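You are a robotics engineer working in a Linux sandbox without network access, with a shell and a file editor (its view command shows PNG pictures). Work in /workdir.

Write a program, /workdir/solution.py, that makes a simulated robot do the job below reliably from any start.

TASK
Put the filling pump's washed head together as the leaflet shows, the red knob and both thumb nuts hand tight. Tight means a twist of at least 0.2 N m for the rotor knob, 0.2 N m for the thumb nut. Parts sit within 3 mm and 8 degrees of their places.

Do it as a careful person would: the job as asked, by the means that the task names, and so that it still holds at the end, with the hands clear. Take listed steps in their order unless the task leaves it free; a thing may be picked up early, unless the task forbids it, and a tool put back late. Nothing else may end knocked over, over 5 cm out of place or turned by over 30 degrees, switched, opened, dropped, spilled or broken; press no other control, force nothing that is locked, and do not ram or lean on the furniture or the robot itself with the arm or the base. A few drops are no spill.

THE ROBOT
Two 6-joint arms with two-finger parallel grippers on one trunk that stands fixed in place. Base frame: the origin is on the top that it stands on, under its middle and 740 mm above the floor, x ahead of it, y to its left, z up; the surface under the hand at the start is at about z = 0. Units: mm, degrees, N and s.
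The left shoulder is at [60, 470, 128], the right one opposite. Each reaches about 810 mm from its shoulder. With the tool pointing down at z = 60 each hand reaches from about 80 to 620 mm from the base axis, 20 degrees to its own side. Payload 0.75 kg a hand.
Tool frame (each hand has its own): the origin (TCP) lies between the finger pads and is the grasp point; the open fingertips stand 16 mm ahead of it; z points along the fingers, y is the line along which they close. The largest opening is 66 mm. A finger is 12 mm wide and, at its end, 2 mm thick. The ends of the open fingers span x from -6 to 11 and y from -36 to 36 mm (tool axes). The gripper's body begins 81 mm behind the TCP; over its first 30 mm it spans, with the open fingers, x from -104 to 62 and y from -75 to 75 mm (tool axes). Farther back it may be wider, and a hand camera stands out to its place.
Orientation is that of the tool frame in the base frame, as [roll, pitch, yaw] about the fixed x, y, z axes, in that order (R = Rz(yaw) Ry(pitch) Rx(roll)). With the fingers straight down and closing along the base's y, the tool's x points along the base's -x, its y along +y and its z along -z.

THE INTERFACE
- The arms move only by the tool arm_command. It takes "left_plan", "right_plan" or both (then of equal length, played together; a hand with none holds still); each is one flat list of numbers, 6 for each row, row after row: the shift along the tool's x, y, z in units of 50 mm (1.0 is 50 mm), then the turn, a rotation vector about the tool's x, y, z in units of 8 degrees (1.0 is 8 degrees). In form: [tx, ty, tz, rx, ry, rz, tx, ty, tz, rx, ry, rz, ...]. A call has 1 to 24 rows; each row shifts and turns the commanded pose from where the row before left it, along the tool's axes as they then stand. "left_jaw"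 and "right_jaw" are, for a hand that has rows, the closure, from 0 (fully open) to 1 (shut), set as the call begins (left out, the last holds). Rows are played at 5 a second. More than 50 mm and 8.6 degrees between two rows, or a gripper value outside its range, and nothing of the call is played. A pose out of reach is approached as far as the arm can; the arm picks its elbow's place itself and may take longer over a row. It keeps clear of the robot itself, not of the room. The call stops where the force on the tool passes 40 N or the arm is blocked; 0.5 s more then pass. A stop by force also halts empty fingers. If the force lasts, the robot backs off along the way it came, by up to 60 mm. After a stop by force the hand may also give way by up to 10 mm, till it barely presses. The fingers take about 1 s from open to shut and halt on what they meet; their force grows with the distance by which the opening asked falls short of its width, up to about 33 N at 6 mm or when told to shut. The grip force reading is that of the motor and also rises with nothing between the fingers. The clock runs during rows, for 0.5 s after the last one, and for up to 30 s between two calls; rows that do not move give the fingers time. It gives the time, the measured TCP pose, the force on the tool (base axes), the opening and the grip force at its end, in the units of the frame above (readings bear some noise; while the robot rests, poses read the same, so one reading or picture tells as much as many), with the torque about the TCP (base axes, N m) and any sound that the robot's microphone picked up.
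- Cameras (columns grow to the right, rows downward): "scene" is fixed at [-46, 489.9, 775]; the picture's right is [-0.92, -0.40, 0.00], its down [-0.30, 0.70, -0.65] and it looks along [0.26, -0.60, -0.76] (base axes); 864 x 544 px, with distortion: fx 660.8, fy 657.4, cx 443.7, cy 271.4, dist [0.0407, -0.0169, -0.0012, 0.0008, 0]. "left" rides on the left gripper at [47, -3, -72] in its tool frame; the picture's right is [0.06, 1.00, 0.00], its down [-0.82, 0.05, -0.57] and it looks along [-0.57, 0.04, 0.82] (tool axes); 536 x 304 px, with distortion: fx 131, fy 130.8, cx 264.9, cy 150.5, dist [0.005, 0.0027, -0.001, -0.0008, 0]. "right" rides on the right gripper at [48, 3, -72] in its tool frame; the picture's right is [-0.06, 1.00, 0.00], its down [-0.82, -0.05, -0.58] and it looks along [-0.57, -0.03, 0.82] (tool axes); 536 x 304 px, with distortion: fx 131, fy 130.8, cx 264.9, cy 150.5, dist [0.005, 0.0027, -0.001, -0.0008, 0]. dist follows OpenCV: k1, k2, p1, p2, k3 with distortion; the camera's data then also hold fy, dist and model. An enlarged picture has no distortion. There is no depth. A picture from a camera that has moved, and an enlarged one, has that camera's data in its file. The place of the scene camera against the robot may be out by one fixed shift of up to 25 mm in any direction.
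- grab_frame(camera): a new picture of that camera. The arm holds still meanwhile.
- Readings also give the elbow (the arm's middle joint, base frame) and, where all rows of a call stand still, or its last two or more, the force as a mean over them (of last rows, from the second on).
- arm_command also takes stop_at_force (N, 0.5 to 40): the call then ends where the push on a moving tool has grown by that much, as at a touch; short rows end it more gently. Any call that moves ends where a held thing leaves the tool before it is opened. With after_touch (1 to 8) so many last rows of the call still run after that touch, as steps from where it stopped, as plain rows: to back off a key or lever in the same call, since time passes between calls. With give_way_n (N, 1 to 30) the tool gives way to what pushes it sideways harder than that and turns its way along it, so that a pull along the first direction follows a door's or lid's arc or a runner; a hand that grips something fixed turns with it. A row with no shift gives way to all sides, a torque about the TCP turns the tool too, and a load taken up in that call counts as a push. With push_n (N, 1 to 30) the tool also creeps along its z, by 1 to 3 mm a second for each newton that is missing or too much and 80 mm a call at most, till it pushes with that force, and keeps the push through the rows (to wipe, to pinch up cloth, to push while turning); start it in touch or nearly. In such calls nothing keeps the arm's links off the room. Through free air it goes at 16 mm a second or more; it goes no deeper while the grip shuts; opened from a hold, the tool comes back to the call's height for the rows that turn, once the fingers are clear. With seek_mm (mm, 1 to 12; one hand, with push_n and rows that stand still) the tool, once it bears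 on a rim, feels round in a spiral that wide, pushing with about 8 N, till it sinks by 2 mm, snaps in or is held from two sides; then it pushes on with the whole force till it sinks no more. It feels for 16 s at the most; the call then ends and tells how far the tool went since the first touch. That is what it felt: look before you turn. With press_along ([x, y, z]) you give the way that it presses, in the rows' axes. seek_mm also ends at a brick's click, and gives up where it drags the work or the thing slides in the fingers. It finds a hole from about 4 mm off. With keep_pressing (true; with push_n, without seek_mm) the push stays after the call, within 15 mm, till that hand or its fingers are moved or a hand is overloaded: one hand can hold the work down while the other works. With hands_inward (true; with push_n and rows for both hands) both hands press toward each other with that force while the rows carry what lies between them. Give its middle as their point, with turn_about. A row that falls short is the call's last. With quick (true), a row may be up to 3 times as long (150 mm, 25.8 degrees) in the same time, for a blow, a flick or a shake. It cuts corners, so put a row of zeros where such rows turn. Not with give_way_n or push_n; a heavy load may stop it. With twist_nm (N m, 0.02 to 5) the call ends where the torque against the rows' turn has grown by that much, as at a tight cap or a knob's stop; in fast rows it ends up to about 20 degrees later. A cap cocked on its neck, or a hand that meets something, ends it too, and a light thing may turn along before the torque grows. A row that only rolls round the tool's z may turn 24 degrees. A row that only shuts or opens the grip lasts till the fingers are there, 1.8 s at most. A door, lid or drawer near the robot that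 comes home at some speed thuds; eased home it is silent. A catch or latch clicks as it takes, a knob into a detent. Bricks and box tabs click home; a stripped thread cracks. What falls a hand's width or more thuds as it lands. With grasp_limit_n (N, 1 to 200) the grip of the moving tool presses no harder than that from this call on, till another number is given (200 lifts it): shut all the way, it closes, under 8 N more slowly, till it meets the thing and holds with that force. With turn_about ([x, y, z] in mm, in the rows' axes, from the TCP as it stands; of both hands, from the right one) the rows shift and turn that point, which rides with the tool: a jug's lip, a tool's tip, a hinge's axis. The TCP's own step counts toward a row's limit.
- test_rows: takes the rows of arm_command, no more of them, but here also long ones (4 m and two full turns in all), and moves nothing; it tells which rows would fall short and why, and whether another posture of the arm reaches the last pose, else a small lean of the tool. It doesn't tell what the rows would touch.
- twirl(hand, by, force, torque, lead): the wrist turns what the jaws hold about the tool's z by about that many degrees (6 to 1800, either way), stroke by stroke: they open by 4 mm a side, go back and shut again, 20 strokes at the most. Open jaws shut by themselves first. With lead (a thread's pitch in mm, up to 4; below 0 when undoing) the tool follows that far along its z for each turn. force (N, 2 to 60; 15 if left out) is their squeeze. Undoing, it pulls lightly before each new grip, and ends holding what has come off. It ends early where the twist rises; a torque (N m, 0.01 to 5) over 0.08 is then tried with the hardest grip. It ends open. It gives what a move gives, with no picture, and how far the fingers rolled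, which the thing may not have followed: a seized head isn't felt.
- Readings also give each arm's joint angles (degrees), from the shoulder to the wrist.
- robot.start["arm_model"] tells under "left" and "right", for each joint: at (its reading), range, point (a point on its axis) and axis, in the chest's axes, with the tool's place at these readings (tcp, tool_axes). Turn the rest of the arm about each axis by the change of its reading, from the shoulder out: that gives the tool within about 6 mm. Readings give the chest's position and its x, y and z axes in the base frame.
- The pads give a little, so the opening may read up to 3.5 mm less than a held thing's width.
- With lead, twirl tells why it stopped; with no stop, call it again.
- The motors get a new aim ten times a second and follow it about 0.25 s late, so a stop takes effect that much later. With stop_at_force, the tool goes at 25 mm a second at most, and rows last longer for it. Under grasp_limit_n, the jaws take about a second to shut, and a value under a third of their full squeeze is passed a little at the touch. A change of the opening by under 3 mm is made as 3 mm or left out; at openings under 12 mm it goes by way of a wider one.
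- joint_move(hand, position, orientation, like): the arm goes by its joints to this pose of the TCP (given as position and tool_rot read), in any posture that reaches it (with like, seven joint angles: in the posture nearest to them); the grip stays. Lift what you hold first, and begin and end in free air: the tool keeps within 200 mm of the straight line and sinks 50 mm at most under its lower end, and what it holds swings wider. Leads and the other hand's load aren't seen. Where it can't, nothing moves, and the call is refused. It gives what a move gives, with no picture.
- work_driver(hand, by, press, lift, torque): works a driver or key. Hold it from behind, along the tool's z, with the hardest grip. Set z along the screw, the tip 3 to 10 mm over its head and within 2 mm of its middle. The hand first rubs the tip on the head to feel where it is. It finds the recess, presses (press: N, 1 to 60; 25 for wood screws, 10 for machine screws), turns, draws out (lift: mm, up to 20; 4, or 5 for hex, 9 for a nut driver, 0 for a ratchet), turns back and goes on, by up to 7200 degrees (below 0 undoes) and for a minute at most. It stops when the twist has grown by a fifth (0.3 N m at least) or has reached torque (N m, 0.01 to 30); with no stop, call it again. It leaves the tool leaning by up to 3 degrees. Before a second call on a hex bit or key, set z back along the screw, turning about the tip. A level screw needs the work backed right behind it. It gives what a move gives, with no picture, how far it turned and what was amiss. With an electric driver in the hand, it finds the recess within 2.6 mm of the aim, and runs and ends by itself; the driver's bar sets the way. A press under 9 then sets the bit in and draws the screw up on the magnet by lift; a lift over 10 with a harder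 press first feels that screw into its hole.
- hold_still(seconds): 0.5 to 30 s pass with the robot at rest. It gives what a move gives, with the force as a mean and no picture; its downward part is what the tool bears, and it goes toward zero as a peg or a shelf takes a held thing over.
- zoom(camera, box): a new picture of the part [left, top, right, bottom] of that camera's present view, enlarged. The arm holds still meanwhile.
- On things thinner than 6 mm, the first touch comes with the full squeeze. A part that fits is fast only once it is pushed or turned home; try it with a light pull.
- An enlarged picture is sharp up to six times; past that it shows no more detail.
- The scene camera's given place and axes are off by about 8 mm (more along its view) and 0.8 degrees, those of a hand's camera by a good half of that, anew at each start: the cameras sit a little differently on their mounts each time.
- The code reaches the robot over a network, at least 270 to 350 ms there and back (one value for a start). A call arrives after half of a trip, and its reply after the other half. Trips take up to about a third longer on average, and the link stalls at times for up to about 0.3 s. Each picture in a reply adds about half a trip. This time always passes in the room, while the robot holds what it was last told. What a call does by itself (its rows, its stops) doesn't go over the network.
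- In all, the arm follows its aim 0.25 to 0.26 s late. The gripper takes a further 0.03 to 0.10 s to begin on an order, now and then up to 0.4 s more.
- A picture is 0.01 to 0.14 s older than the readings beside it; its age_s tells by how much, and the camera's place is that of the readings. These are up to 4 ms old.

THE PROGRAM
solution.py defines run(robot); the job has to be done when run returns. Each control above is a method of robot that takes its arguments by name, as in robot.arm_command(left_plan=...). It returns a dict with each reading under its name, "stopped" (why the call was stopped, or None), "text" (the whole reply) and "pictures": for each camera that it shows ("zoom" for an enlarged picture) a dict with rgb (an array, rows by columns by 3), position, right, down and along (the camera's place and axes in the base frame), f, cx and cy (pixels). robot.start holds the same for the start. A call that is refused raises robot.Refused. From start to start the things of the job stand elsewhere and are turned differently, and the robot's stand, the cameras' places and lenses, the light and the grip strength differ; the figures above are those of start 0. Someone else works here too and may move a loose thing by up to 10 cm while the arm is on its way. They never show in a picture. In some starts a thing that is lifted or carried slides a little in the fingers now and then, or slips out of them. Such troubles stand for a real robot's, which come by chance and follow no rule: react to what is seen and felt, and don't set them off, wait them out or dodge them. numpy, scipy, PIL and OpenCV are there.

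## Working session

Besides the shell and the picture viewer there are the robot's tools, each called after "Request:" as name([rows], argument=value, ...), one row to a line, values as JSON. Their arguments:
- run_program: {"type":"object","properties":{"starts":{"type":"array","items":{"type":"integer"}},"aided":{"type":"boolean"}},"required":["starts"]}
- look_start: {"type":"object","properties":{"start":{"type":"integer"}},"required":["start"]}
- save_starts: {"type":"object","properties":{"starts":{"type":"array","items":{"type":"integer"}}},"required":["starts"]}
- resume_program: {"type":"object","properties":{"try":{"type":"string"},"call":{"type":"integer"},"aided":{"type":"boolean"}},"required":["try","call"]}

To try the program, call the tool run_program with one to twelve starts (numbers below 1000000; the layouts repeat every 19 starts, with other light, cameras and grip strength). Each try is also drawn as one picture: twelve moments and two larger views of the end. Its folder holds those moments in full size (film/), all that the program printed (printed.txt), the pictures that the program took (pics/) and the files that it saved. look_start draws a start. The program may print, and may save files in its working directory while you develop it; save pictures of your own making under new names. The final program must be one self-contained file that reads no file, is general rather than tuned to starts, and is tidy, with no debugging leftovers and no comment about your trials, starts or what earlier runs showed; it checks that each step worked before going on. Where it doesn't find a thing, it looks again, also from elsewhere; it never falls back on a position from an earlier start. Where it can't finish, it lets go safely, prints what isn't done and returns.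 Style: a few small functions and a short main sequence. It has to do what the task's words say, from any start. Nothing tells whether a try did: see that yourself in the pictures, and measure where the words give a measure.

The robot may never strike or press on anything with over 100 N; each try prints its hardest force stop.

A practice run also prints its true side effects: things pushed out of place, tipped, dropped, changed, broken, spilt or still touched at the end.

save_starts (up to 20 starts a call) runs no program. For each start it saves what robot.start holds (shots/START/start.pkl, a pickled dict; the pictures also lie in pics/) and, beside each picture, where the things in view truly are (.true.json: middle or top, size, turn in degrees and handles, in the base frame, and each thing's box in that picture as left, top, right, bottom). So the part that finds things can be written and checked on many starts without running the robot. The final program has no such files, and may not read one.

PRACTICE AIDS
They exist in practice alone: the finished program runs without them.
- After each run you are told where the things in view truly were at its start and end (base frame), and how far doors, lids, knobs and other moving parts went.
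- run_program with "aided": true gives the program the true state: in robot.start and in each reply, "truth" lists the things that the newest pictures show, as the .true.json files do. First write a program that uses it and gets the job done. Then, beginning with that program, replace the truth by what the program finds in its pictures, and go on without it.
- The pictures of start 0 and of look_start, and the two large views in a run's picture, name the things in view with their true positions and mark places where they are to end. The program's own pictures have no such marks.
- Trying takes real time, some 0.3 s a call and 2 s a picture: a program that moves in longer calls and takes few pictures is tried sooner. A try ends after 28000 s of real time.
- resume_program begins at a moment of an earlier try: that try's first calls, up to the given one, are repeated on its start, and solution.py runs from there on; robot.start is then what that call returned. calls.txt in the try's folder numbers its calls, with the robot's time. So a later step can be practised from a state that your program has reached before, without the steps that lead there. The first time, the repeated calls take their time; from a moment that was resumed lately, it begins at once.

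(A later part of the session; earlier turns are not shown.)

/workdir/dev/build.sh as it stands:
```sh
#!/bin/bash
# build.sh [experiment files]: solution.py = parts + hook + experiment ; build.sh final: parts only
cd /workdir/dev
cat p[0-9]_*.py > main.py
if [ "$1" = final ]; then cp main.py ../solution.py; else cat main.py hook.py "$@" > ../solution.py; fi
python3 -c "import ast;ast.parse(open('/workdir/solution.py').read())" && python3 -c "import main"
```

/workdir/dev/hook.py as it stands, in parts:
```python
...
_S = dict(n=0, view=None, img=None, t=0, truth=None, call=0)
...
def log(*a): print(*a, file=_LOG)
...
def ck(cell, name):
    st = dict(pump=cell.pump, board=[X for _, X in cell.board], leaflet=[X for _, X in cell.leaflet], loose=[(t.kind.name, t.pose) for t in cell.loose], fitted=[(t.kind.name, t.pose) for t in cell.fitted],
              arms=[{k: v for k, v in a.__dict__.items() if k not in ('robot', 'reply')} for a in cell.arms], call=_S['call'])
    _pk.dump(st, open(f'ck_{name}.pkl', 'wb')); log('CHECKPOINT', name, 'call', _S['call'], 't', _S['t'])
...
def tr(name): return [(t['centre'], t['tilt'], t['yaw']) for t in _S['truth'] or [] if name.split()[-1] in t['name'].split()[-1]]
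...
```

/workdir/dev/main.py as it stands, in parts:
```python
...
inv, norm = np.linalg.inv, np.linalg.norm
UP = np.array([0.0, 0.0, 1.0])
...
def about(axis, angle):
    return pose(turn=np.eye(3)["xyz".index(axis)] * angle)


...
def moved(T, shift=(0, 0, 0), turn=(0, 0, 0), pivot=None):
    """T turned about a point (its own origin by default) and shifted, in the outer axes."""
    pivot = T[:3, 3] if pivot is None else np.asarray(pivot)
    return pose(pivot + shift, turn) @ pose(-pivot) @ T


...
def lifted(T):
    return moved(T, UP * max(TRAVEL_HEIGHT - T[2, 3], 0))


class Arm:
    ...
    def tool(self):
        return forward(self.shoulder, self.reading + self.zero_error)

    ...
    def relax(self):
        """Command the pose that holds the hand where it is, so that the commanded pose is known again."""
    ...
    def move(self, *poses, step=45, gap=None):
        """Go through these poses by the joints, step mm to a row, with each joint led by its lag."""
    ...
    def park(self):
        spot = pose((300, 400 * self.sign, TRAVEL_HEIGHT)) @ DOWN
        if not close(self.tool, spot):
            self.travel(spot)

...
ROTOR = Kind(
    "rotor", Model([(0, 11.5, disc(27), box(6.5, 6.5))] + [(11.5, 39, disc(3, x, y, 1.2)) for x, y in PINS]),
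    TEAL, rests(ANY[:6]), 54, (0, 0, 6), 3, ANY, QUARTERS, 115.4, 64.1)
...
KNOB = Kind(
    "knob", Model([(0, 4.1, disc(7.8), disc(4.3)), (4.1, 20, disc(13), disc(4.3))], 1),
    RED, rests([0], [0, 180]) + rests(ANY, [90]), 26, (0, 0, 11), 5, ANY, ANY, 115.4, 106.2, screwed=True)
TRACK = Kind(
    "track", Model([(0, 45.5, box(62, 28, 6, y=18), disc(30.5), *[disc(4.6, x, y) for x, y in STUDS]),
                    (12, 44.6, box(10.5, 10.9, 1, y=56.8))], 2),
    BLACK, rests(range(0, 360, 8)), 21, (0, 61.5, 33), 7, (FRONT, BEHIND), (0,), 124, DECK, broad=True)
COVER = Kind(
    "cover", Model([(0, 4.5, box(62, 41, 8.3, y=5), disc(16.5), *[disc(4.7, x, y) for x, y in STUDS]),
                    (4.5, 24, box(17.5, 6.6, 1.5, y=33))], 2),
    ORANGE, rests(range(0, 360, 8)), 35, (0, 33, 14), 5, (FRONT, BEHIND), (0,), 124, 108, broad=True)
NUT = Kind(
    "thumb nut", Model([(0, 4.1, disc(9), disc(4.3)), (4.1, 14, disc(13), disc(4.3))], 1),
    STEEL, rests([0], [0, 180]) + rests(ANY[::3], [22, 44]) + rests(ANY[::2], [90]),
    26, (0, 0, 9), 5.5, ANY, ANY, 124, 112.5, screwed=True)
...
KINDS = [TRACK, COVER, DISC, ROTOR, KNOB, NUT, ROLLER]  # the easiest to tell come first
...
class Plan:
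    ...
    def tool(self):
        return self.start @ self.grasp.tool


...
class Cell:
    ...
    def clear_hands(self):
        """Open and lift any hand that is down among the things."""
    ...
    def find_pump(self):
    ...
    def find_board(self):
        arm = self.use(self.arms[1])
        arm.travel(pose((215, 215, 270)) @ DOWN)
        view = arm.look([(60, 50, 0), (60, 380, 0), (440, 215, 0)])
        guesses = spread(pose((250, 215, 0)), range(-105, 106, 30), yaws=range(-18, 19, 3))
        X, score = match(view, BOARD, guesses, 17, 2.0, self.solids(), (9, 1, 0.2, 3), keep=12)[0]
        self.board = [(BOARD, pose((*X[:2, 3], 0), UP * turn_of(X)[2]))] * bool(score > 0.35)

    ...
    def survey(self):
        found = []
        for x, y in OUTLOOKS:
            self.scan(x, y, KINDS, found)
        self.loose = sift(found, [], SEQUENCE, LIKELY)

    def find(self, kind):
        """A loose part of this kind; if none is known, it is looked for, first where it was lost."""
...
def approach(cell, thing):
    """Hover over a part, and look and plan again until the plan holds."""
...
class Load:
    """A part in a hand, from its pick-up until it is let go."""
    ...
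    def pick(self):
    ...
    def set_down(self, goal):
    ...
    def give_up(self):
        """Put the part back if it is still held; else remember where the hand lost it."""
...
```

View /workdir/runs/028_start70/film.png

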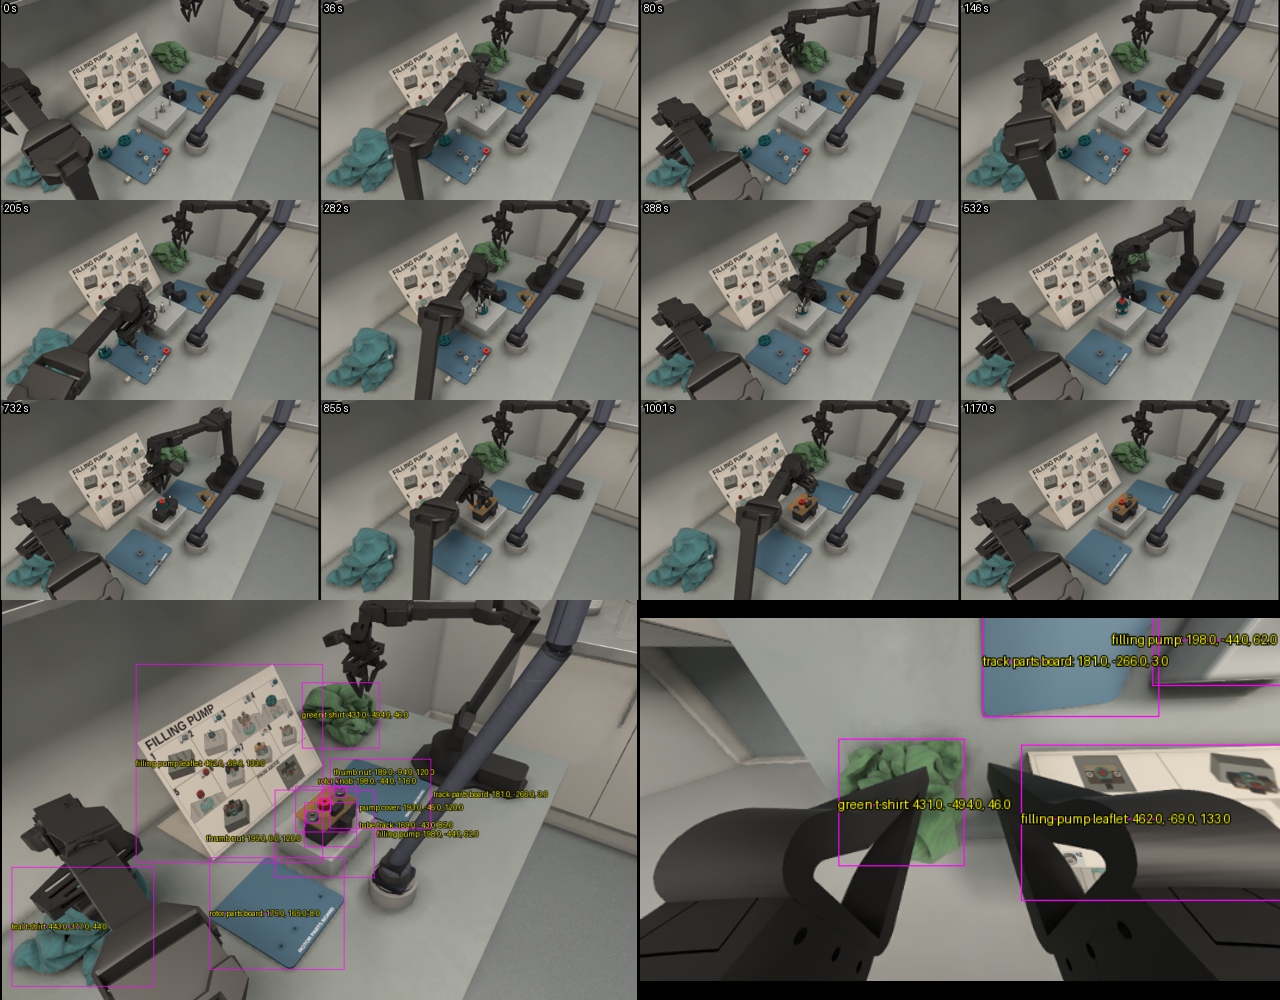

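```bash
cd /workdir; grep -B3 -A3 'left the tool' runs/026_start41/log.txt | cut -c1-170 | head -12; cat > dev/e_drop.py <<'E'
def fetch(cell, kind):
    cell.failed = []
    for attempt in range(3):
        try:
            for _ in range(5):
                thing = cell.find(kind)
                load = Load(cell, thing, approach(cell, thing))
                try:
                    load.pick()
                    if load.plan.final:
                        return load
                    load.set_down(load.plan.goal)
                except Trouble:
                    load.give_up()
                    raise
        except Trouble:
            cell.failed.append(cell.chosen); cell.clear_hands()

def tell(cell, kind, tag):
    cell.robot.grab_frame(camera='scene')
    log('  ', tag, kind.name, tr(kind.name))

def drop(cell, load, rng):
    arm = load.arm
    T = lifted(arm.tool)
    T = moved(T, np.r_[(cell.pump[:2, 3] - T[:2, 3]) * rng.uniform(0, .35), -rng.uniform(0, 40)])
    down = np.sign((inv(arm.tool) @ load.pose @ np.r_[load.kind.model.middle, 1])[0])
    lean = -down * rng.uniform(10, 35) if load.kind.broad else rng.uniform(-25, 25)
    arm.move(moved(arm.tool, UP * 80), T @ about('y', lean))
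    with suppress(Trouble):
        arm.move(moved(arm.tool, np.r_[(cell.pump[:2, 3] - T[:2, 3]) * .4, 30]), gap=66)
    cell.last_seen[load.kind] = arm.tool[:3, 3]
    arm.relax(); arm.park()
    tell(cell, load.kind, 'DROPPED')

def experiment(robot):
    cell = Cell(robot); cell.find_pump(); cell.find_board(); cell.survey()
    rng = np.random.default_rng(int(abs(cell.pump[0, 3]) * 1000))
    for kind in KINDS_TRIED:
        ck(cell, kind.name[-3:]); log('=====', kind.name, _S['t'])
        load = fetch(cell, kind)
        if not load: log('  NOFETCH', kind.name); continue
        for t in cell.loose:
            if t.kind is kind: t.kind = replace(kind)
        try: drop(cell, load, rng)
        except Trouble: cell.clear_hands(); continue
        ck(cell, kind.name[-3:] + '2')
        load = fetch(cell, kind)
        if load:
            tell(cell, kind, 'RECOVERED')
            with suppress(Trouble): load.set_down(load.plan.start)
        else: tell(cell, kind, 'LOST')
        for t in cell.loose: t.kind = {k.name: k for k in KINDS}[t.kind.name]
KINDS_TRIED = [NUT, KNOB, ROTOR, TRACK, COVER]
E
dev/build.sh e_drop.py
```

```text
  TROUBLE the disc doesn't go on
  GIVE UP 52.3
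  #385 535.7 joint hand=left position=[232.88804412704405, -48.87765565848596, 154.4102261909501] orientation=[-178.4867335929121, -13.930882435385621, -108.8371398628953
  #387 541.5  L=24 | [305.0, 55.2, 203.5] F [-3.7, 4.6, -3.6] M [-0.21, -0.2, 0.03] g 0.0 22.2 STOP heard: thud / stopped in row 21 (left hand): the held thing left the t
  #388 542.6 joint hand=left position=[304.57362652844864, 54.81224418183928, 215.09261376090868] orientation=[-178.6330917858441, 9.451571303828606, 107.54251017869126] 
  TROUBLE stopped in row 21 (left hand): the held thing left the tool; the commanded pose is now the measured one
  #389 543.7 joint hand=right position=[311.9419095768791, -401.0576909029934, 205.0591344159715] orientation=[-179.5264164408954, 1.8387854598292959, -178.5044982443443]
  #390 544.7 joint hand=left position=[304.4744286725645, 55.31076439767928, 215.07686398980064] orientation=[-178.63320512748533, 9.35109418546952, 107.54289744774645] l
  #392 548.3  L=12 | [303.7, 405.0, 201.2] F [3.0, -1.8, 0.3] M [-0.13, -0.31, -0.02] g 0.0 22.5  
```

Request:
run_program(starts=[0,1,2,3,6,7,10,13], aided=true)

```text
start 0: the program ran to its end; ended at 1092 s after 761 calls; force stops 0; side effects: none; picture: runs/029_start0/film.png
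truly, at the start (base frame, mm): filling pump middle [224.0, -56.0, 62.0], turned -94.0 degrees; pump rotor middle [340.0, 197.0, 24.0], turned 84.0 degrees; pump roller middle [100.0, 205.0, 8.0], turned 92.0 degrees; pump roller middle [211.0, 192.0, 16.0], turned -113.0 degrees; pump roller middle [102.0, 125.0, 8.0], turned 98.0 degrees; pump roller middle [135.0, 90.0, 16.0], turned -170.0 degrees; rotor disc middle [332.0, 88.0, 10.0], turned 81.0 degrees; tube track middle [305.0, -282.0, 29.0], turned 176.0 degrees; pump cover middle [118.0, -265.0, 18.0], turned 144.0 degrees; rotor knob middle [211.0, 123.0, 16.0], turned -180.0 degrees; thumb nut middle [208.0, 269.0, 8.0], turned 119.0 degrees; thumb nut middle [265.0, 132.0, 13.0], turned 81.0 degrees; rotor parts board middle [225.0, 165.0, 8.0], turned -90.0 degrees; filling pump leaflet middle [521.0, -120.0, 133.0], turned -92.0 degrees; teal t-shirt middle [493.0, 378.0, 44.0], its own corners (two of the hem, then the upper outer ends) [[587.0, 386.0, 4.0], [482.0, 359.0, 2.0], [573.0, 507.0, 12.0], [562.0, 318.0, 1.0]], the middle of its top edge [383.0, 410.0, 5.0], 12% lying open; track parts board middle [235.0, -265.0, 3.0], turned -90.0 degrees
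truly, at the end (base frame, mm): filling pump middle [224.0, -56.0, 62.0], turned -94.0 degrees; pump rotor middle [329.0, 185.0, 26.0], turned 81.0 degrees; pump roller middle [100.0, 205.0, 8.0], turned 92.0 degrees; pump roller middle [220.0, 192.0, 16.0], turned -114.0 degrees; pump roller middle [102.0, 125.0, 8.0], turned 98.0 degrees; pump roller middle [139.0, 95.0, 16.0], turned -169.0 degrees; rotor disc middle [341.0, 99.0, 9.0], turned 75.0 degrees; tube track middle [287.0, -243.0, 29.0], turned 175.0 degrees; pump cover middle [143.0, -206.0, 19.0], turned 145.0 degrees; rotor knob middle [285.0, -6.0, 72.0], turned 76.0 degrees; thumb nut middle [211.0, 303.0, 7.0], turned -119.0 degrees; thumb nut middle [261.0, 121.0, 13.0], turned 50.0 degrees; track parts board middle [235.0, -265.0, 3.0], turned -90.0 degrees; teal t-shirt middle [493.0, 378.0, 44.0], its own corners (two of the hem, then the upper outer ends) [[587.0, 386.0, 4.0], [482.0, 359.0, 2.0], [573.0, 507.0, 12.0], [562.0, 318.0, 1.0]], the middle of its top edge [383.0, 410.0, 5.0], 12% lying open; rotor parts board middle [227.0, 175.0, 8.0], turned -89.0 degrees; filling pump leaflet middle [521.0, -120.0, 133.0], turned -92.0 degrees

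start 1: the program ran to its end; ended at 984 s after 737 calls; force stops 1, the hardest at 40 N; side effects: none; picture: runs/029_start1/film.png
truly, at the start (base frame, mm): filling pump middle [171.0, 41.0, 62.0], turned 98.0 degrees; pump rotor middle [280.0, 310.0, 26.0], turned -78.0 degrees; pump roller middle [111.0, 366.0, 10.0], turned -24.0 degrees; pump roller middle [172.0, 262.0, 16.0], turned 81.0 degrees; pump roller middle [98.0, 272.0, 8.0], turned 106.0 degrees; pump roller middle [173.0, 350.0, 16.0], turned 96.0 degrees; rotor disc middle [263.0, 205.0, 11.0], turned 179.0 degrees; tube track middle [304.0, -165.0, 29.0], turned -90.0 degrees; pump cover middle [190.0, -138.0, 19.0], turned -74.0 degrees; rotor knob middle [217.0, 325.0, 16.0], turned -90.0 degrees; thumb nut middle [217.0, 265.0, 13.0], turned -90.0 degrees; thumb nut middle [124.0, 319.0, 13.0], turned 176.0 degrees; green t-shirt middle [481.0, -394.0, 46.0], its own corners (two of the hem, then the upper outer ends) [[383.0, -351.0, 2.0], [415.0, -370.0, 1.0], [385.0, -434.0, 30.0], [385.0, -419.0, 4.0]], the middle of its top edge [540.0, -415.0, 79.0], 12% lying open; rotor parts board middle [225.0, 265.0, 8.0], turned -90.0 degrees; teal t-shirt middle [493.0, 477.0, 44.0], its own corners (two of the hem, then the upper outer ends) [[587.0, 486.0, 4.0], [483.0, 458.0, 2.0], [574.0, 606.0, 12.0], [562.0, 418.0, 1.0]], the middle of its top edge [383.0, 510.0, 5.0], 12% lying open; track parts board middle [235.0, -165.0, 3.0], turned -90.0 degrees
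truly, at the end (base frame, mm): filling pump middle [171.0, 41.0, 62.0], turned 98.0 degrees; pump rotor middle [277.0, 258.0, 26.0], turned -97.0 degrees; pump roller middle [111.0, 366.0, 10.0], turned -24.0 degrees; pump roller middle [151.0, 261.0, 16.0], turned 75.0 degrees; pump roller middle [98.0, 272.0, 8.0], turned 106.0 degrees; pump roller middle [170.0, 348.0, 16.0], turned 96.0 degrees; rotor disc middle [260.0, 204.0, 11.0], turned 179.0 degrees; tube track middle [328.0, -162.0, 29.0], turned -91.0 degrees; pump cover middle [184.0, -89.0, 49.0], turned -83.0 degrees; rotor knob middle [219.0, 104.0, 72.0], turned 121.0 degrees; thumb nut middle [208.0, 264.0, 13.0], turned -90.0 degrees; thumb nut middle [133.0, 245.0, 13.0], turned 160.0 degrees; green t-shirt middle [481.0, -394.0, 46.0], its own corners (two of the hem, then the upper outer ends) [[383.0, -351.0, 2.0], [415.0, -370.0, 1.0], [385.0, -434.0, 30.0], [385.0, -419.0, 4.0]], the middle of its top edge [540.0, -415.0, 79.0], 12% lying open; track parts board middle [235.0, -165.0, 3.0], turned -90.0 degrees; rotor parts board middle [222.0, 264.0, 8.0], turned -90.0 degrees; filling pump leaflet middle [495.0, -51.0, 133.0], turned -88.0 degrees

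start 2: the program ran to its end; ended at 549 s after 419 calls; force stops 0; side effects: none; picture: runs/029_start2/film.png
truly, at the start (base frame, mm): filling pump middle [221.0, -60.0, 62.0], turned -86.0 degrees; pump rotor middle [323.0, 237.0, 26.0], turned -58.0 degrees; pump roller middle [141.0, 207.0, 16.0], turned 170.0 degrees; pump roller middle [126.0, 98.0, 16.0], turned 170.0 degrees; pump roller middle [108.0, 268.0, 8.0], turned 52.0 degrees; pump roller middle [179.0, 259.0, 16.0], turned -124.0 degrees; rotor disc middle [237.0, 110.0, 11.0], turned -96.0 degrees; tube track middle [304.0, -265.0, 29.0], turned -90.0 degrees; pump cover middle [141.0, -323.0, 19.0], turned 138.0 degrees; rotor knob middle [231.0, 290.0, 12.0], turned -175.0 degrees; thumb nut middle [186.0, 186.0, 13.0], turned -70.0 degrees; thumb nut middle [170.0, 118.0, 13.0], turned 141.0 degrees; teal t-shirt middle [493.0, 377.0, 44.0], its own corners (two of the hem, then the upper outer ends) [[587.0, 386.0, 4.0], [483.0, 358.0, 2.0], [574.0, 506.0, 12.0], [562.0, 318.0, 1.0]], the middle of its top edge [383.0, 410.0, 5.0], 12% lying open; green t-shirt middle [481.0, -494.0, 46.0], its own corners (two of the hem, then the upper outer ends) [[383.0, -451.0, 2.0], [415.0, -470.0, 1.0], [385.0, -534.0, 30.0], [385.0, -519.0, 4.0]], the middle of its top edge [540.0, -515.0, 79.0], 12% lying open; rotor parts board middle [225.0, 165.0, 8.0], turned -90.0 degrees; track parts board middle [235.0, -265.0, 3.0], turned -90.0 degrees
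truly, at the end (base frame, mm): filling pump middle [221.0, -60.0, 62.0], turned -86.0 degrees; pump rotor middle [300.0, 172.0, 26.0], turned -59.0 degrees; pump roller middle [141.0, 207.0, 16.0], turned 170.0 degrees; pump roller middle [126.0, 98.0, 16.0], turned 170.0 degrees; pump roller middle [108.0, 268.0, 8.0], turned 52.0 degrees; pump roller middle [179.0, 259.0, 16.0], turned -124.0 degrees; rotor disc middle [237.0, 110.0, 11.0], turned -96.0 degrees; tube track middle [270.0, -205.0, 29.0], turned -87.0 degrees; pump cover middle [130.0, -321.0, 19.0], turned 135.0 degrees; rotor knob middle [260.0, -20.0, 72.0], turned -164.0 degrees; thumb nut middle [193.0, 135.0, 13.0], turned -66.0 degrees; thumb nut middle [170.0, 118.0, 13.0], turned 141.0 degrees; track parts board middle [235.0, -265.0, 3.0], turned -90.0 degrees; teal t-shirt middle [493.0, 377.0, 44.0], its own corners (two of the hem, then the upper outer ends) [[587.0, 386.0, 4.0], [483.0, 358.0, 2.0], [574.0, 506.0, 12.0], [562.0, 318.0, 1.0]], the middle of its top edge [383.0, 410.0, 5.0], 12% lying open; rotor parts board middle [225.0, 165.0, 8.0], turned -90.0 degrees; green t-shirt middle [481.0, -494.0, 46.0], its own corners (two of the hem, then the upper outer ends) [[383.0, -451.0, 2.0], [415.0, -470.0, 1.0], [385.0, -534.0, 30.0], [385.0, -519.0, 4.0]], the middle of its top edge [540.0, -515.0, 79.0], 12% lying open

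start 3: the program ran to its end; ended at 802 s after 605 calls; force stops 0; side effects: none; picture: runs/029_start3/film.png
truly, at the start (base frame, mm): filling pump middle [230.0, -52.0, 62.0], turned -94.0 degrees; pump rotor middle [273.0, 255.0, 26.0], turned 83.0 degrees; pump roller middle [135.0, 247.0, 16.0], turned -14.0 degrees; pump roller middle [199.0, 226.0, 16.0], turned 123.0 degrees; pump roller middle [165.0, 142.0, 16.0], turned -90.0 degrees; pump roller middle [127.0, 138.0, 16.0], turned -169.0 degrees; rotor disc middle [335.0, 153.0, 10.0], turned -113.0 degrees; tube track middle [298.0, -361.0, 29.0], turned -60.0 degrees; pump cover middle [162.0, -218.0, 19.0], turned -4.0 degrees; rotor knob middle [159.0, 79.0, 16.0], turned 140.0 degrees; thumb nut middle [217.0, 165.0, 13.0], turned -90.0 degrees; thumb nut middle [214.0, 93.0, 13.0], turned 85.0 degrees; filling pump leaflet middle [496.0, 24.0, 133.0], turned -92.0 degrees; rotor parts board middle [225.0, 165.0, 8.0], turned -90.0 degrees; teal t-shirt middle [493.0, 377.0, 44.0], its own corners (two of the hem, then the upper outer ends) [[587.0, 386.0, 4.0], [483.0, 358.0, 2.0], [574.0, 506.0, 12.0], [562.0, 318.0, 1.0]], the middle of its top edge [383.0, 410.0, 5.0], 12% lying open; track parts board middle [235.0, -265.0, 3.0], turned -90.0 degrees
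truly, at the end (base frame, mm): filling pump middle [230.0, -52.0, 62.0], turned -94.0 degrees; pump rotor middle [275.0, 244.0, 26.0], turned 81.0 degrees; pump roller middle [136.0, 247.0, 16.0], turned -14.0 degrees; pump roller middle [199.0, 226.0, 16.0], turned 123.0 degrees; pump roller middle [165.0, 142.0, 16.0], turned -90.0 degrees; pump roller middle [127.0, 138.0, 16.0], turned -169.0 degrees; rotor disc middle [335.0, 153.0, 10.0], turned -113.0 degrees; tube track middle [397.0, -272.0, 23.0], turned -96.0 degrees; pump cover middle [162.0, -173.0, 19.0], turned -5.0 degrees; rotor knob middle [172.0, 50.0, 10.0], turned 164.0 degrees; thumb nut middle [173.0, 7.0, 69.0], turned -9.0 degrees; thumb nut middle [214.0, 93.0, 13.0], turned 85.0 degrees; track parts board middle [235.0, -265.0, 3.0], turned -90.0 degrees; teal t-shirt middle [493.0, 377.0, 44.0], its own corners (two of the hem, then the upper outer ends) [[587.0, 386.0, 4.0], [483.0, 358.0, 2.0], [574.0, 506.0, 12.0], [562.0, 318.0, 1.0]], the middle of its top edge [383.0, 410.0, 5.0], 12% lying open; rotor parts board middle [225.0, 165.0, 8.0], turned -90.0 degrees; filling pump leaflet middle [496.0, 24.0, 133.0], turned -92.0 degrees

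start 6: the program ran to its end; ended at 1384 s after 924 calls; force stops 0; side effects: none; picture: runs/029_start6/film.png
truly, at the start (base frame, mm): filling pump middle [225.0, 0.0, 62.0], turned -90.0 degrees; pump rotor middle [315.0, 303.0, 26.0], turned -53.0 degrees; pump roller middle [327.0, 226.0, 16.0], turned 126.0 degrees; pump roller middle [126.0, 247.0, 16.0], turned -90.0 degrees; pump roller middle [135.0, 320.0, 10.0], turned -180.0 degrees; pump roller middle [246.0, 254.0, 16.0], turned 46.0 degrees; rotor disc middle [297.0, 135.0, 11.0], turned 58.0 degrees; tube track middle [292.0, -166.0, 29.0], turned 98.0 degrees; pump cover middle [120.0, -204.0, 19.0], turned 90.0 degrees; rotor knob middle [93.0, 213.0, 12.0], turned 79.0 degrees; thumb nut middle [169.0, 266.0, 13.0], turned -43.0 degrees; thumb nut middle [193.0, 144.0, 13.0], turned -173.0 degrees; teal t-shirt middle [493.0, 427.0, 44.0], its own corners (two of the hem, then the upper outer ends) [[587.0, 436.0, 4.0], [483.0, 408.0, 2.0], [574.0, 556.0, 12.0], [562.0, 368.0, 1.0]], the middle of its top edge [383.0, 460.0, 5.0], 12% lying open; rotor parts board middle [225.0, 215.0, 8.0], turned -90.0 degrees; green t-shirt middle [481.0, -444.0, 46.0], its own corners (two of the hem, then the upper outer ends) [[383.0, -401.0, 2.0], [415.0, -420.0, 1.0], [385.0, -484.0, 30.0], [385.0, -469.0, 4.0]], the middle of its top edge [540.0, -465.0, 79.0], 12% lying open; track parts board middle [235.0, -215.0, 3.0], turned -90.0 degrees
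truly, at the end (base frame, mm): filling pump middle [225.0, 0.0, 62.0], turned -90.0 degrees; pump rotor middle [304.0, 315.0, 25.0], turned -18.0 degrees; pump roller middle [327.0, 226.0, 16.0], turned 126.0 degrees; pump roller middle [126.0, 247.0, 16.0], turned -90.0 degrees; pump roller middle [135.0, 320.0, 10.0], turned -180.0 degrees; pump roller middle [246.0, 254.0, 16.0], turned 46.0 degrees; rotor disc middle [297.0, 135.0, 11.0], turned 58.0 degrees; tube track middle [261.0, -127.0, 60.0], turned 124.0 degrees; pump cover middle [115.0, -182.0, 18.0], turned 88.0 degrees; rotor knob middle [345.0, -65.0, 10.0], turned 162.0 degrees; thumb nut middle [169.0, 266.0, 13.0], turned -43.0 degrees; track parts board middle [235.0, -215.0, 3.0], turned -90.0 degrees; teal t-shirt middle [493.0, 427.0, 44.0], its own corners (two of the hem, then the upper outer ends) [[587.0, 436.0, 4.0], [483.0, 408.0, 2.0], [574.0, 556.0, 12.0], [562.0, 368.0, 1.0]], the middle of its top edge [383.0, 460.0, 5.0], 12% lying open; rotor parts board middle [225.0, 215.0, 8.0], turned -90.0 degrees; filling pump leaflet middle [496.0, -91.0, 133.0], turned -95.0 degrees

start 7: the program ran to its end; ended at 1171 s after 887 calls; force stops 0; side effects: none; picture: runs/029_start7/film.png
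truly, at the start (base frame, mm): filling pump middle [225.0, -50.0, 62.0], turned -90.0 degrees; pump rotor middle [124.0, 108.0, 26.0], turned 0.0 degrees; pump roller middle [260.0, 95.0, 16.0], turned -87.0 degrees; pump roller middle [322.0, 157.0, 16.0], turned -54.0 degrees; pump roller middle [340.0, 211.0, 10.0], turned 125.0 degrees; pump roller middle [213.0, 164.0, 16.0], turned 76.0 degrees; rotor disc middle [333.0, 104.0, 10.0], turned 95.0 degrees; tube track middle [302.0, -218.0, 29.0], turned -92.0 degrees; pump cover middle [164.0, -287.0, 19.0], turned -123.0 degrees; rotor knob middle [271.0, 141.0, 16.0], turned -28.0 degrees; thumb nut middle [113.0, 229.0, 10.0], turned 149.0 degrees; thumb nut middle [232.0, 230.0, 13.0], turned -144.0 degrees; filling pump leaflet middle [513.0, -87.0, 133.0], turned -94.0 degrees; rotor parts board middle [225.0, 165.0, 8.0], turned -90.0 degrees; track parts board middle [235.0, -265.0, 3.0], turned -90.0 degrees; teal t-shirt middle [493.0, 378.0, 44.0], its own corners (two of the hem, then the upper outer ends) [[587.0, 386.0, 4.0], [482.0, 359.0, 2.0], [573.0, 507.0, 12.0], [562.0, 318.0, 1.0]], the middle of its top edge [383.0, 410.0, 5.0], 12% lying open
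truly, at the end (base frame, mm): filling pump middle [225.0, -50.0, 62.0], turned -90.0 degrees; pump rotor middle [95.0, 112.0, 20.0], turned 171.0 degrees; pump roller middle [265.0, 99.0, 16.0], turned -86.0 degrees; pump roller middle [326.0, 161.0, 16.0], turned -53.0 degrees; pump roller middle [343.0, 211.0, 10.0], turned 122.0 degrees; pump roller middle [217.0, 166.0, 16.0], turned 76.0 degrees; rotor disc middle [338.0, 111.0, 10.0], turned 100.0 degrees; tube track middle [94.0, -193.0, 27.0], turned 32.0 degrees; pump cover middle [195.0, -277.0, 19.0], turned -117.0 degrees; rotor knob middle [361.0, -54.0, 12.0], turned -86.0 degrees; thumb nut middle [117.0, 229.0, 10.0], turned 154.0 degrees; thumb nut middle [168.0, -102.0, 69.0], turned 53.0 degrees; track parts board middle [235.0, -265.0, 3.0], turned -90.0 degrees; teal t-shirt middle [490.0, 377.0, 38.0], its own corners (two of the hem, then the upper outer ends) [[587.0, 386.0, 3.0], [482.0, 359.0, 2.0], [573.0, 508.0, 12.0], [563.0, 318.0, 1.0]], the middle of its top edge [382.0, 411.0, 3.0], 12% lying open; rotor parts board middle [229.0, 168.0, 8.0], turned -90.0 degrees; green t-shirt middle [482.0, -494.0, 46.0], its own corners (two of the hem, then the upper outer ends) [[383.0, -451.0, 2.0], [415.0, -469.0, 1.0], [385.0, -533.0, 30.0], [385.0, -519.0, 4.0]], the middle of its top edge [540.0, -515.0, 79.0], 12% lying open

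start 10: the program ran to its end; ended at 552 s after 411 calls; force stops 0; side effects: pump rotor was dropped, not set down; pump cover was dropped, not set down; pump track was dropped, not set down; picture: runs/029_start10/film.png
truly, at the start (base frame, mm): filling pump middle [275.0, -50.0, 62.0], turned -90.0 degrees; pump rotor middle [330.0, 210.0, 26.0], turned -78.0 degrees; pump roller middle [373.0, 268.0, 10.0], turned -159.0 degrees; pump roller middle [265.0, 125.0, 16.0], turned -132.0 degrees; pump roller middle [210.0, 278.0, 8.0], turned 10.0 degrees; pump roller middle [304.0, 51.0, 8.0], turned 178.0 degrees; rotor disc middle [375.0, 80.0, 11.0], turned -99.0 degrees; tube track middle [365.0, -228.0, 29.0], turned 77.0 degrees; pump cover middle [210.0, -293.0, 19.0], turned 137.0 degrees; rotor knob middle [267.0, 225.0, 16.0], turned -90.0 degrees; thumb nut middle [171.0, 188.0, 13.0], turned 144.0 degrees; thumb nut middle [251.0, 168.0, 13.0], turned 99.0 degrees; rotor parts board middle [275.0, 165.0, 8.0], turned -90.0 degrees; filling pump leaflet middle [556.0, 23.0, 133.0], turned -90.0 degrees; track parts board middle [287.0, -267.0, 3.0], turned -93.0 degrees; teal t-shirt middle [543.0, 378.0, 44.0], its own corners (two of the hem, then the upper outer ends) [[637.0, 386.0, 4.0], [532.0, 359.0, 2.0], [623.0, 507.0, 12.0], [612.0, 318.0, 1.0]], the middle of its top edge [433.0, 410.0, 5.0], 12% lying open
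truly, at the end (base frame, mm): filling pump middle [275.0, -50.0, 62.0], turned -90.0 degrees; pump rotor middle [318.0, 157.0, 26.0], turned -76.0 degrees; pump roller middle [373.0, 268.0, 10.0], turned -159.0 degrees; pump roller middle [263.0, 125.0, 16.0], turned -132.0 degrees; pump roller middle [210.0, 278.0, 8.0], turned 10.0 degrees; pump roller middle [304.0, 51.0, 8.0], turned 178.0 degrees; rotor disc middle [375.0, 80.0, 11.0], turned -99.0 degrees; tube track middle [324.0, -204.0, 29.0], turned 63.0 degrees; pump cover middle [215.0, -263.0, 19.0], turned 137.0 degrees; rotor knob middle [270.0, 99.0, 16.0], turned -69.0 degrees; thumb nut middle [217.0, 5.0, 69.0], turned -36.0 degrees; thumb nut middle [249.0, 167.0, 13.0], turned 99.0 degrees; track parts board middle [287.0, -267.0, 3.0], turned -93.0 degrees; teal t-shirt middle [543.0, 378.0, 44.0], its own corners (two of the hem, then the upper outer ends) [[637.0, 386.0, 4.0], [532.0, 359.0, 2.0], [623.0, 507.0, 12.0], [612.0, 318.0, 1.0]], the middle of its top edge [433.0, 410.0, 5.0], 12% lying open; rotor parts board middle [273.0, 165.0, 8.0], turned -90.0 degrees; green t-shirt middle [532.0, -494.0, 46.0], its own corners (two of the hem, then the upper outer ends) [[433.0, -451.0, 2.0], [465.0, -469.0, 1.0], [435.0, -533.0, 30.0], [435.0, -519.0, 4.0]], the middle of its top edge [590.0, -515.0, 79.0], 12% lying open

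start 13: the program ran to its end; ended at 840 s after 659 calls; force stops 0; side effects: pump rotor was dropped, not set down; pump track was dropped, not set down; pump cover was dropped, not set down; picture: runs/029_start13/film.png
truly, at the start (base frame, mm): filling pump middle [198.0, -44.0, 62.0], turned 87.0 degrees; pump rotor middle [292.0, 240.0, 24.0], turned 23.0 degrees; pump roller middle [129.0, 176.0, 16.0], turned 120.0 degrees; pump roller middle [138.0, 279.0, 8.0], turned 175.0 degrees; pump roller middle [73.0, 203.0, 16.0], turned -73.0 degrees; pump roller middle [240.0, 81.0, 16.0], turned 86.0 degrees; rotor disc middle [264.0, 148.0, 11.0], turned -129.0 degrees; tube track middle [244.0, -212.0, 29.0], turned -14.0 degrees; pump cover middle [82.0, -292.0, 19.0], turned -32.0 degrees; rotor knob middle [81.0, 104.0, 16.0], turned 156.0 degrees; thumb nut middle [167.0, 165.0, 13.0], turned -90.0 degrees; thumb nut middle [79.0, 160.0, 13.0], turned -169.0 degrees; teal t-shirt middle [443.0, 377.0, 44.0], its own corners (two of the hem, then the upper outer ends) [[537.0, 386.0, 4.0], [433.0, 358.0, 2.0], [524.0, 506.0, 12.0], [512.0, 318.0, 1.0]], the middle of its top edge [333.0, 410.0, 5.0], 12% lying open; green t-shirt middle [431.0, -494.0, 46.0], its own corners (two of the hem, then the upper outer ends) [[333.0, -451.0, 2.0], [365.0, -470.0, 1.0], [335.0, -534.0, 30.0], [335.0, -519.0, 4.0]], the middle of its top edge [490.0, -515.0, 79.0], 12% lying open; track parts board middle [181.0, -266.0, 3.0], turned -87.0 degrees; rotor parts board middle [175.0, 165.0, 8.0], turned -90.0 degrees
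truly, at the end (base frame, mm): filling pump middle [198.0, -44.0, 62.0], turned 87.0 degrees; pump rotor middle [272.0, 193.0, 31.0], turned 18.0 degrees; pump roller middle [129.0, 176.0, 16.0], turned 119.0 degrees; pump roller middle [138.0, 279.0, 8.0], turned 175.0 degrees; pump roller middle [73.0, 202.0, 16.0], turned -73.0 degrees; pump roller middle [240.0, 81.0, 16.0], turned 86.0 degrees; rotor disc middle [264.0, 148.0, 11.0], turned -129.0 degrees; tube track middle [235.0, -177.0, 29.0], turned -13.0 degrees; pump cover middle [108.0, -235.0, 19.0], turned -37.0 degrees; rotor knob middle [78.0, 96.0, 16.0], turned 147.0 degrees; thumb nut middle [163.0, 148.0, 18.0], turned -145.0 degrees; thumb nut middle [80.0, 160.0, 13.0], turned -169.0 degrees; track parts board middle [181.0, -266.0, 3.0], turned -87.0 degrees; teal t-shirt middle [443.0, 377.0, 44.0], its own corners (two of the hem, then the upper outer ends) [[537.0, 386.0, 4.0], [433.0, 358.0, 2.0], [524.0, 506.0, 12.0], [512.0, 318.0, 1.0]], the middle of its top edge [333.0, 410.0, 5.0], 12% lying open; rotor parts board middle [175.0, 165.0, 8.0], turned -90.0 degrees; filling pump leaflet middle [462.0, -69.0, 133.0], turned -92.0 degrees
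```

```bash
cd /workdir; for d in runs/029_start*; do echo "--- $d"; grep -E 'DROPPED|RECOVERED|LOST|NOFETCH|TROUBLE|Error' $d/log.txt | sed -E 's/ +/ /g; s/\.0//g; s/TROUBLE (the )?/!/; s/thumb //; s/RECOVERED.*/OK/; s/LOST.*/LOST/; s/DROPPED/\n/' | cut -c1-100 | tr '\n' ';' | sed 's/;; /\n/g; s/; ;/\n/g'; echo; done
```

```text
--- runs/029_start0
 ; nut [([208, 268, 8], 7, 117), ([262, 110, 18], 90, -10)]; !nut isn't where it was; !nut isn't where it was; !nut isn't where it was; LOST
 knob [([239, 93, 18], 90, -107)]; !knob wasn't caught; OK
 rotor [([329, 184, 26], 0, 80)]; OK
 track [([287, -245, 29], 0, 175)]; OK
 cover [([143, -207, 19], 0, 145)]; OK;
--- runs/029_start1
 !stopped in row 3 (left hand): the held thing left the tool; the commanded pose is now the measured
 nut [([211, 264, 13], 0, -89), ([137, 244, 13], 0, 168)]; OK
 knob [([180, 248, 18], 90, -48)]; !stopped in row 2 (left hand): the force on the tool passed its limit at 40 N (the readings are fro; OK
 rotor [([278, 258, 26], 0, -97)]; OK
 track [([331, -160, 29], 0, -90)]; !track isn't seen in the hand; OK
 cover [([184, -89, 49], 31, -83)]; !no cover was found; !no cover was found; !no cover was found; LOST;
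--- runs/029_start10
 ; nut [([149, 125, 7], 180, 51), ([251, 168, 13], 0, 99)]; OK
 knob [([272, 99, 16], 0, -69)]; OK
 rotor [([318, 157, 26], 0, -76)]; OK
 track [([323, -204, 29], 0, 63)]; OK
 cover [([215, -264, 19], 0, 137)]; OK;
--- runs/029_start13
 ; nut [([163, 148, 18], 90, -145), ([79, 160, 13], 0, -169)]; !nut is out of reach; !nut isn't where it was; !no nut was found; LOST
 knob [([78, 96, 16], 0, 147)]; OK
 rotor [([272, 193, 31], 12, 18)]; OK
 track [([235, -176, 29], 0, -13)]; OK
 cover [([108, -235, 19], 0, -37)]; OK;
--- runs/029_start2
 ; nut [([192, 136, 13], 0, -67), ([170, 118, 13], 0, 141)]; OK
 knob [([259, -20, 72], 0, -164)]; OK
 rotor [([300, 173, 26], 0, -59)]; OK
 track [([270, -205, 29], 0, -88)]; OK
 cover [([131, -322, 19], 0, 135)]; OK;
--- runs/029_start3
 ; nut [([271, 87, 18], 90, -159), ([214, 93, 13], 0, 85)]; !nut isn't where it was; OK
 knob [([173, 50, 10], 0, 163)]; OK
 rotor [([273, 244, 26], 0, 81)]; OK
 track [([397, -273, 23], 180, -96)]; OK
 cover [([162, -174, 19], 9, -5)]; OK;
--- runs/029_start6
 ; nut [([169, 266, 13], 0, -43), ([211, 93, 12], 90, 178)]; !nut is out of reach; !nut is out of reach; !nut is out of reach; LOST
 knob [([344, -64, 10], 0, 166)]; OK
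 rotor [([311, 298, 26], 0, -47)]; !stopped in row 3 (left hand): the held thing left the tool; the commanded pose is now the measured; !rotor isn't seen in the hand; !stopped in row 2 (left hand): the held thing left the tool; the commanded pose is now the measured; OK
 track [([261, -127, 60], 36, 124)]; !no track was found; !no track was found; !no track was found; LOST
 cover [([115, -181, 18], 7, 88)]; OK;
--- runs/029_start7
 ; nut [([113, 229, 10], 39, 149), ([250, 124, 18], 90, -117)]; !nut isn't where it was; OK; !knob isn't where it was
 knob [([383, 105, 12], 90, -130)]; OK
 rotor [([95, 112, 20], 180, 171)]; !no rotor was found; !no rotor was found; !no rotor was found; LOST
 track [([150, -235, 34], 175, -17)]; OK
 cover [([194, -277, 19], 0, -118)]; OK;
```

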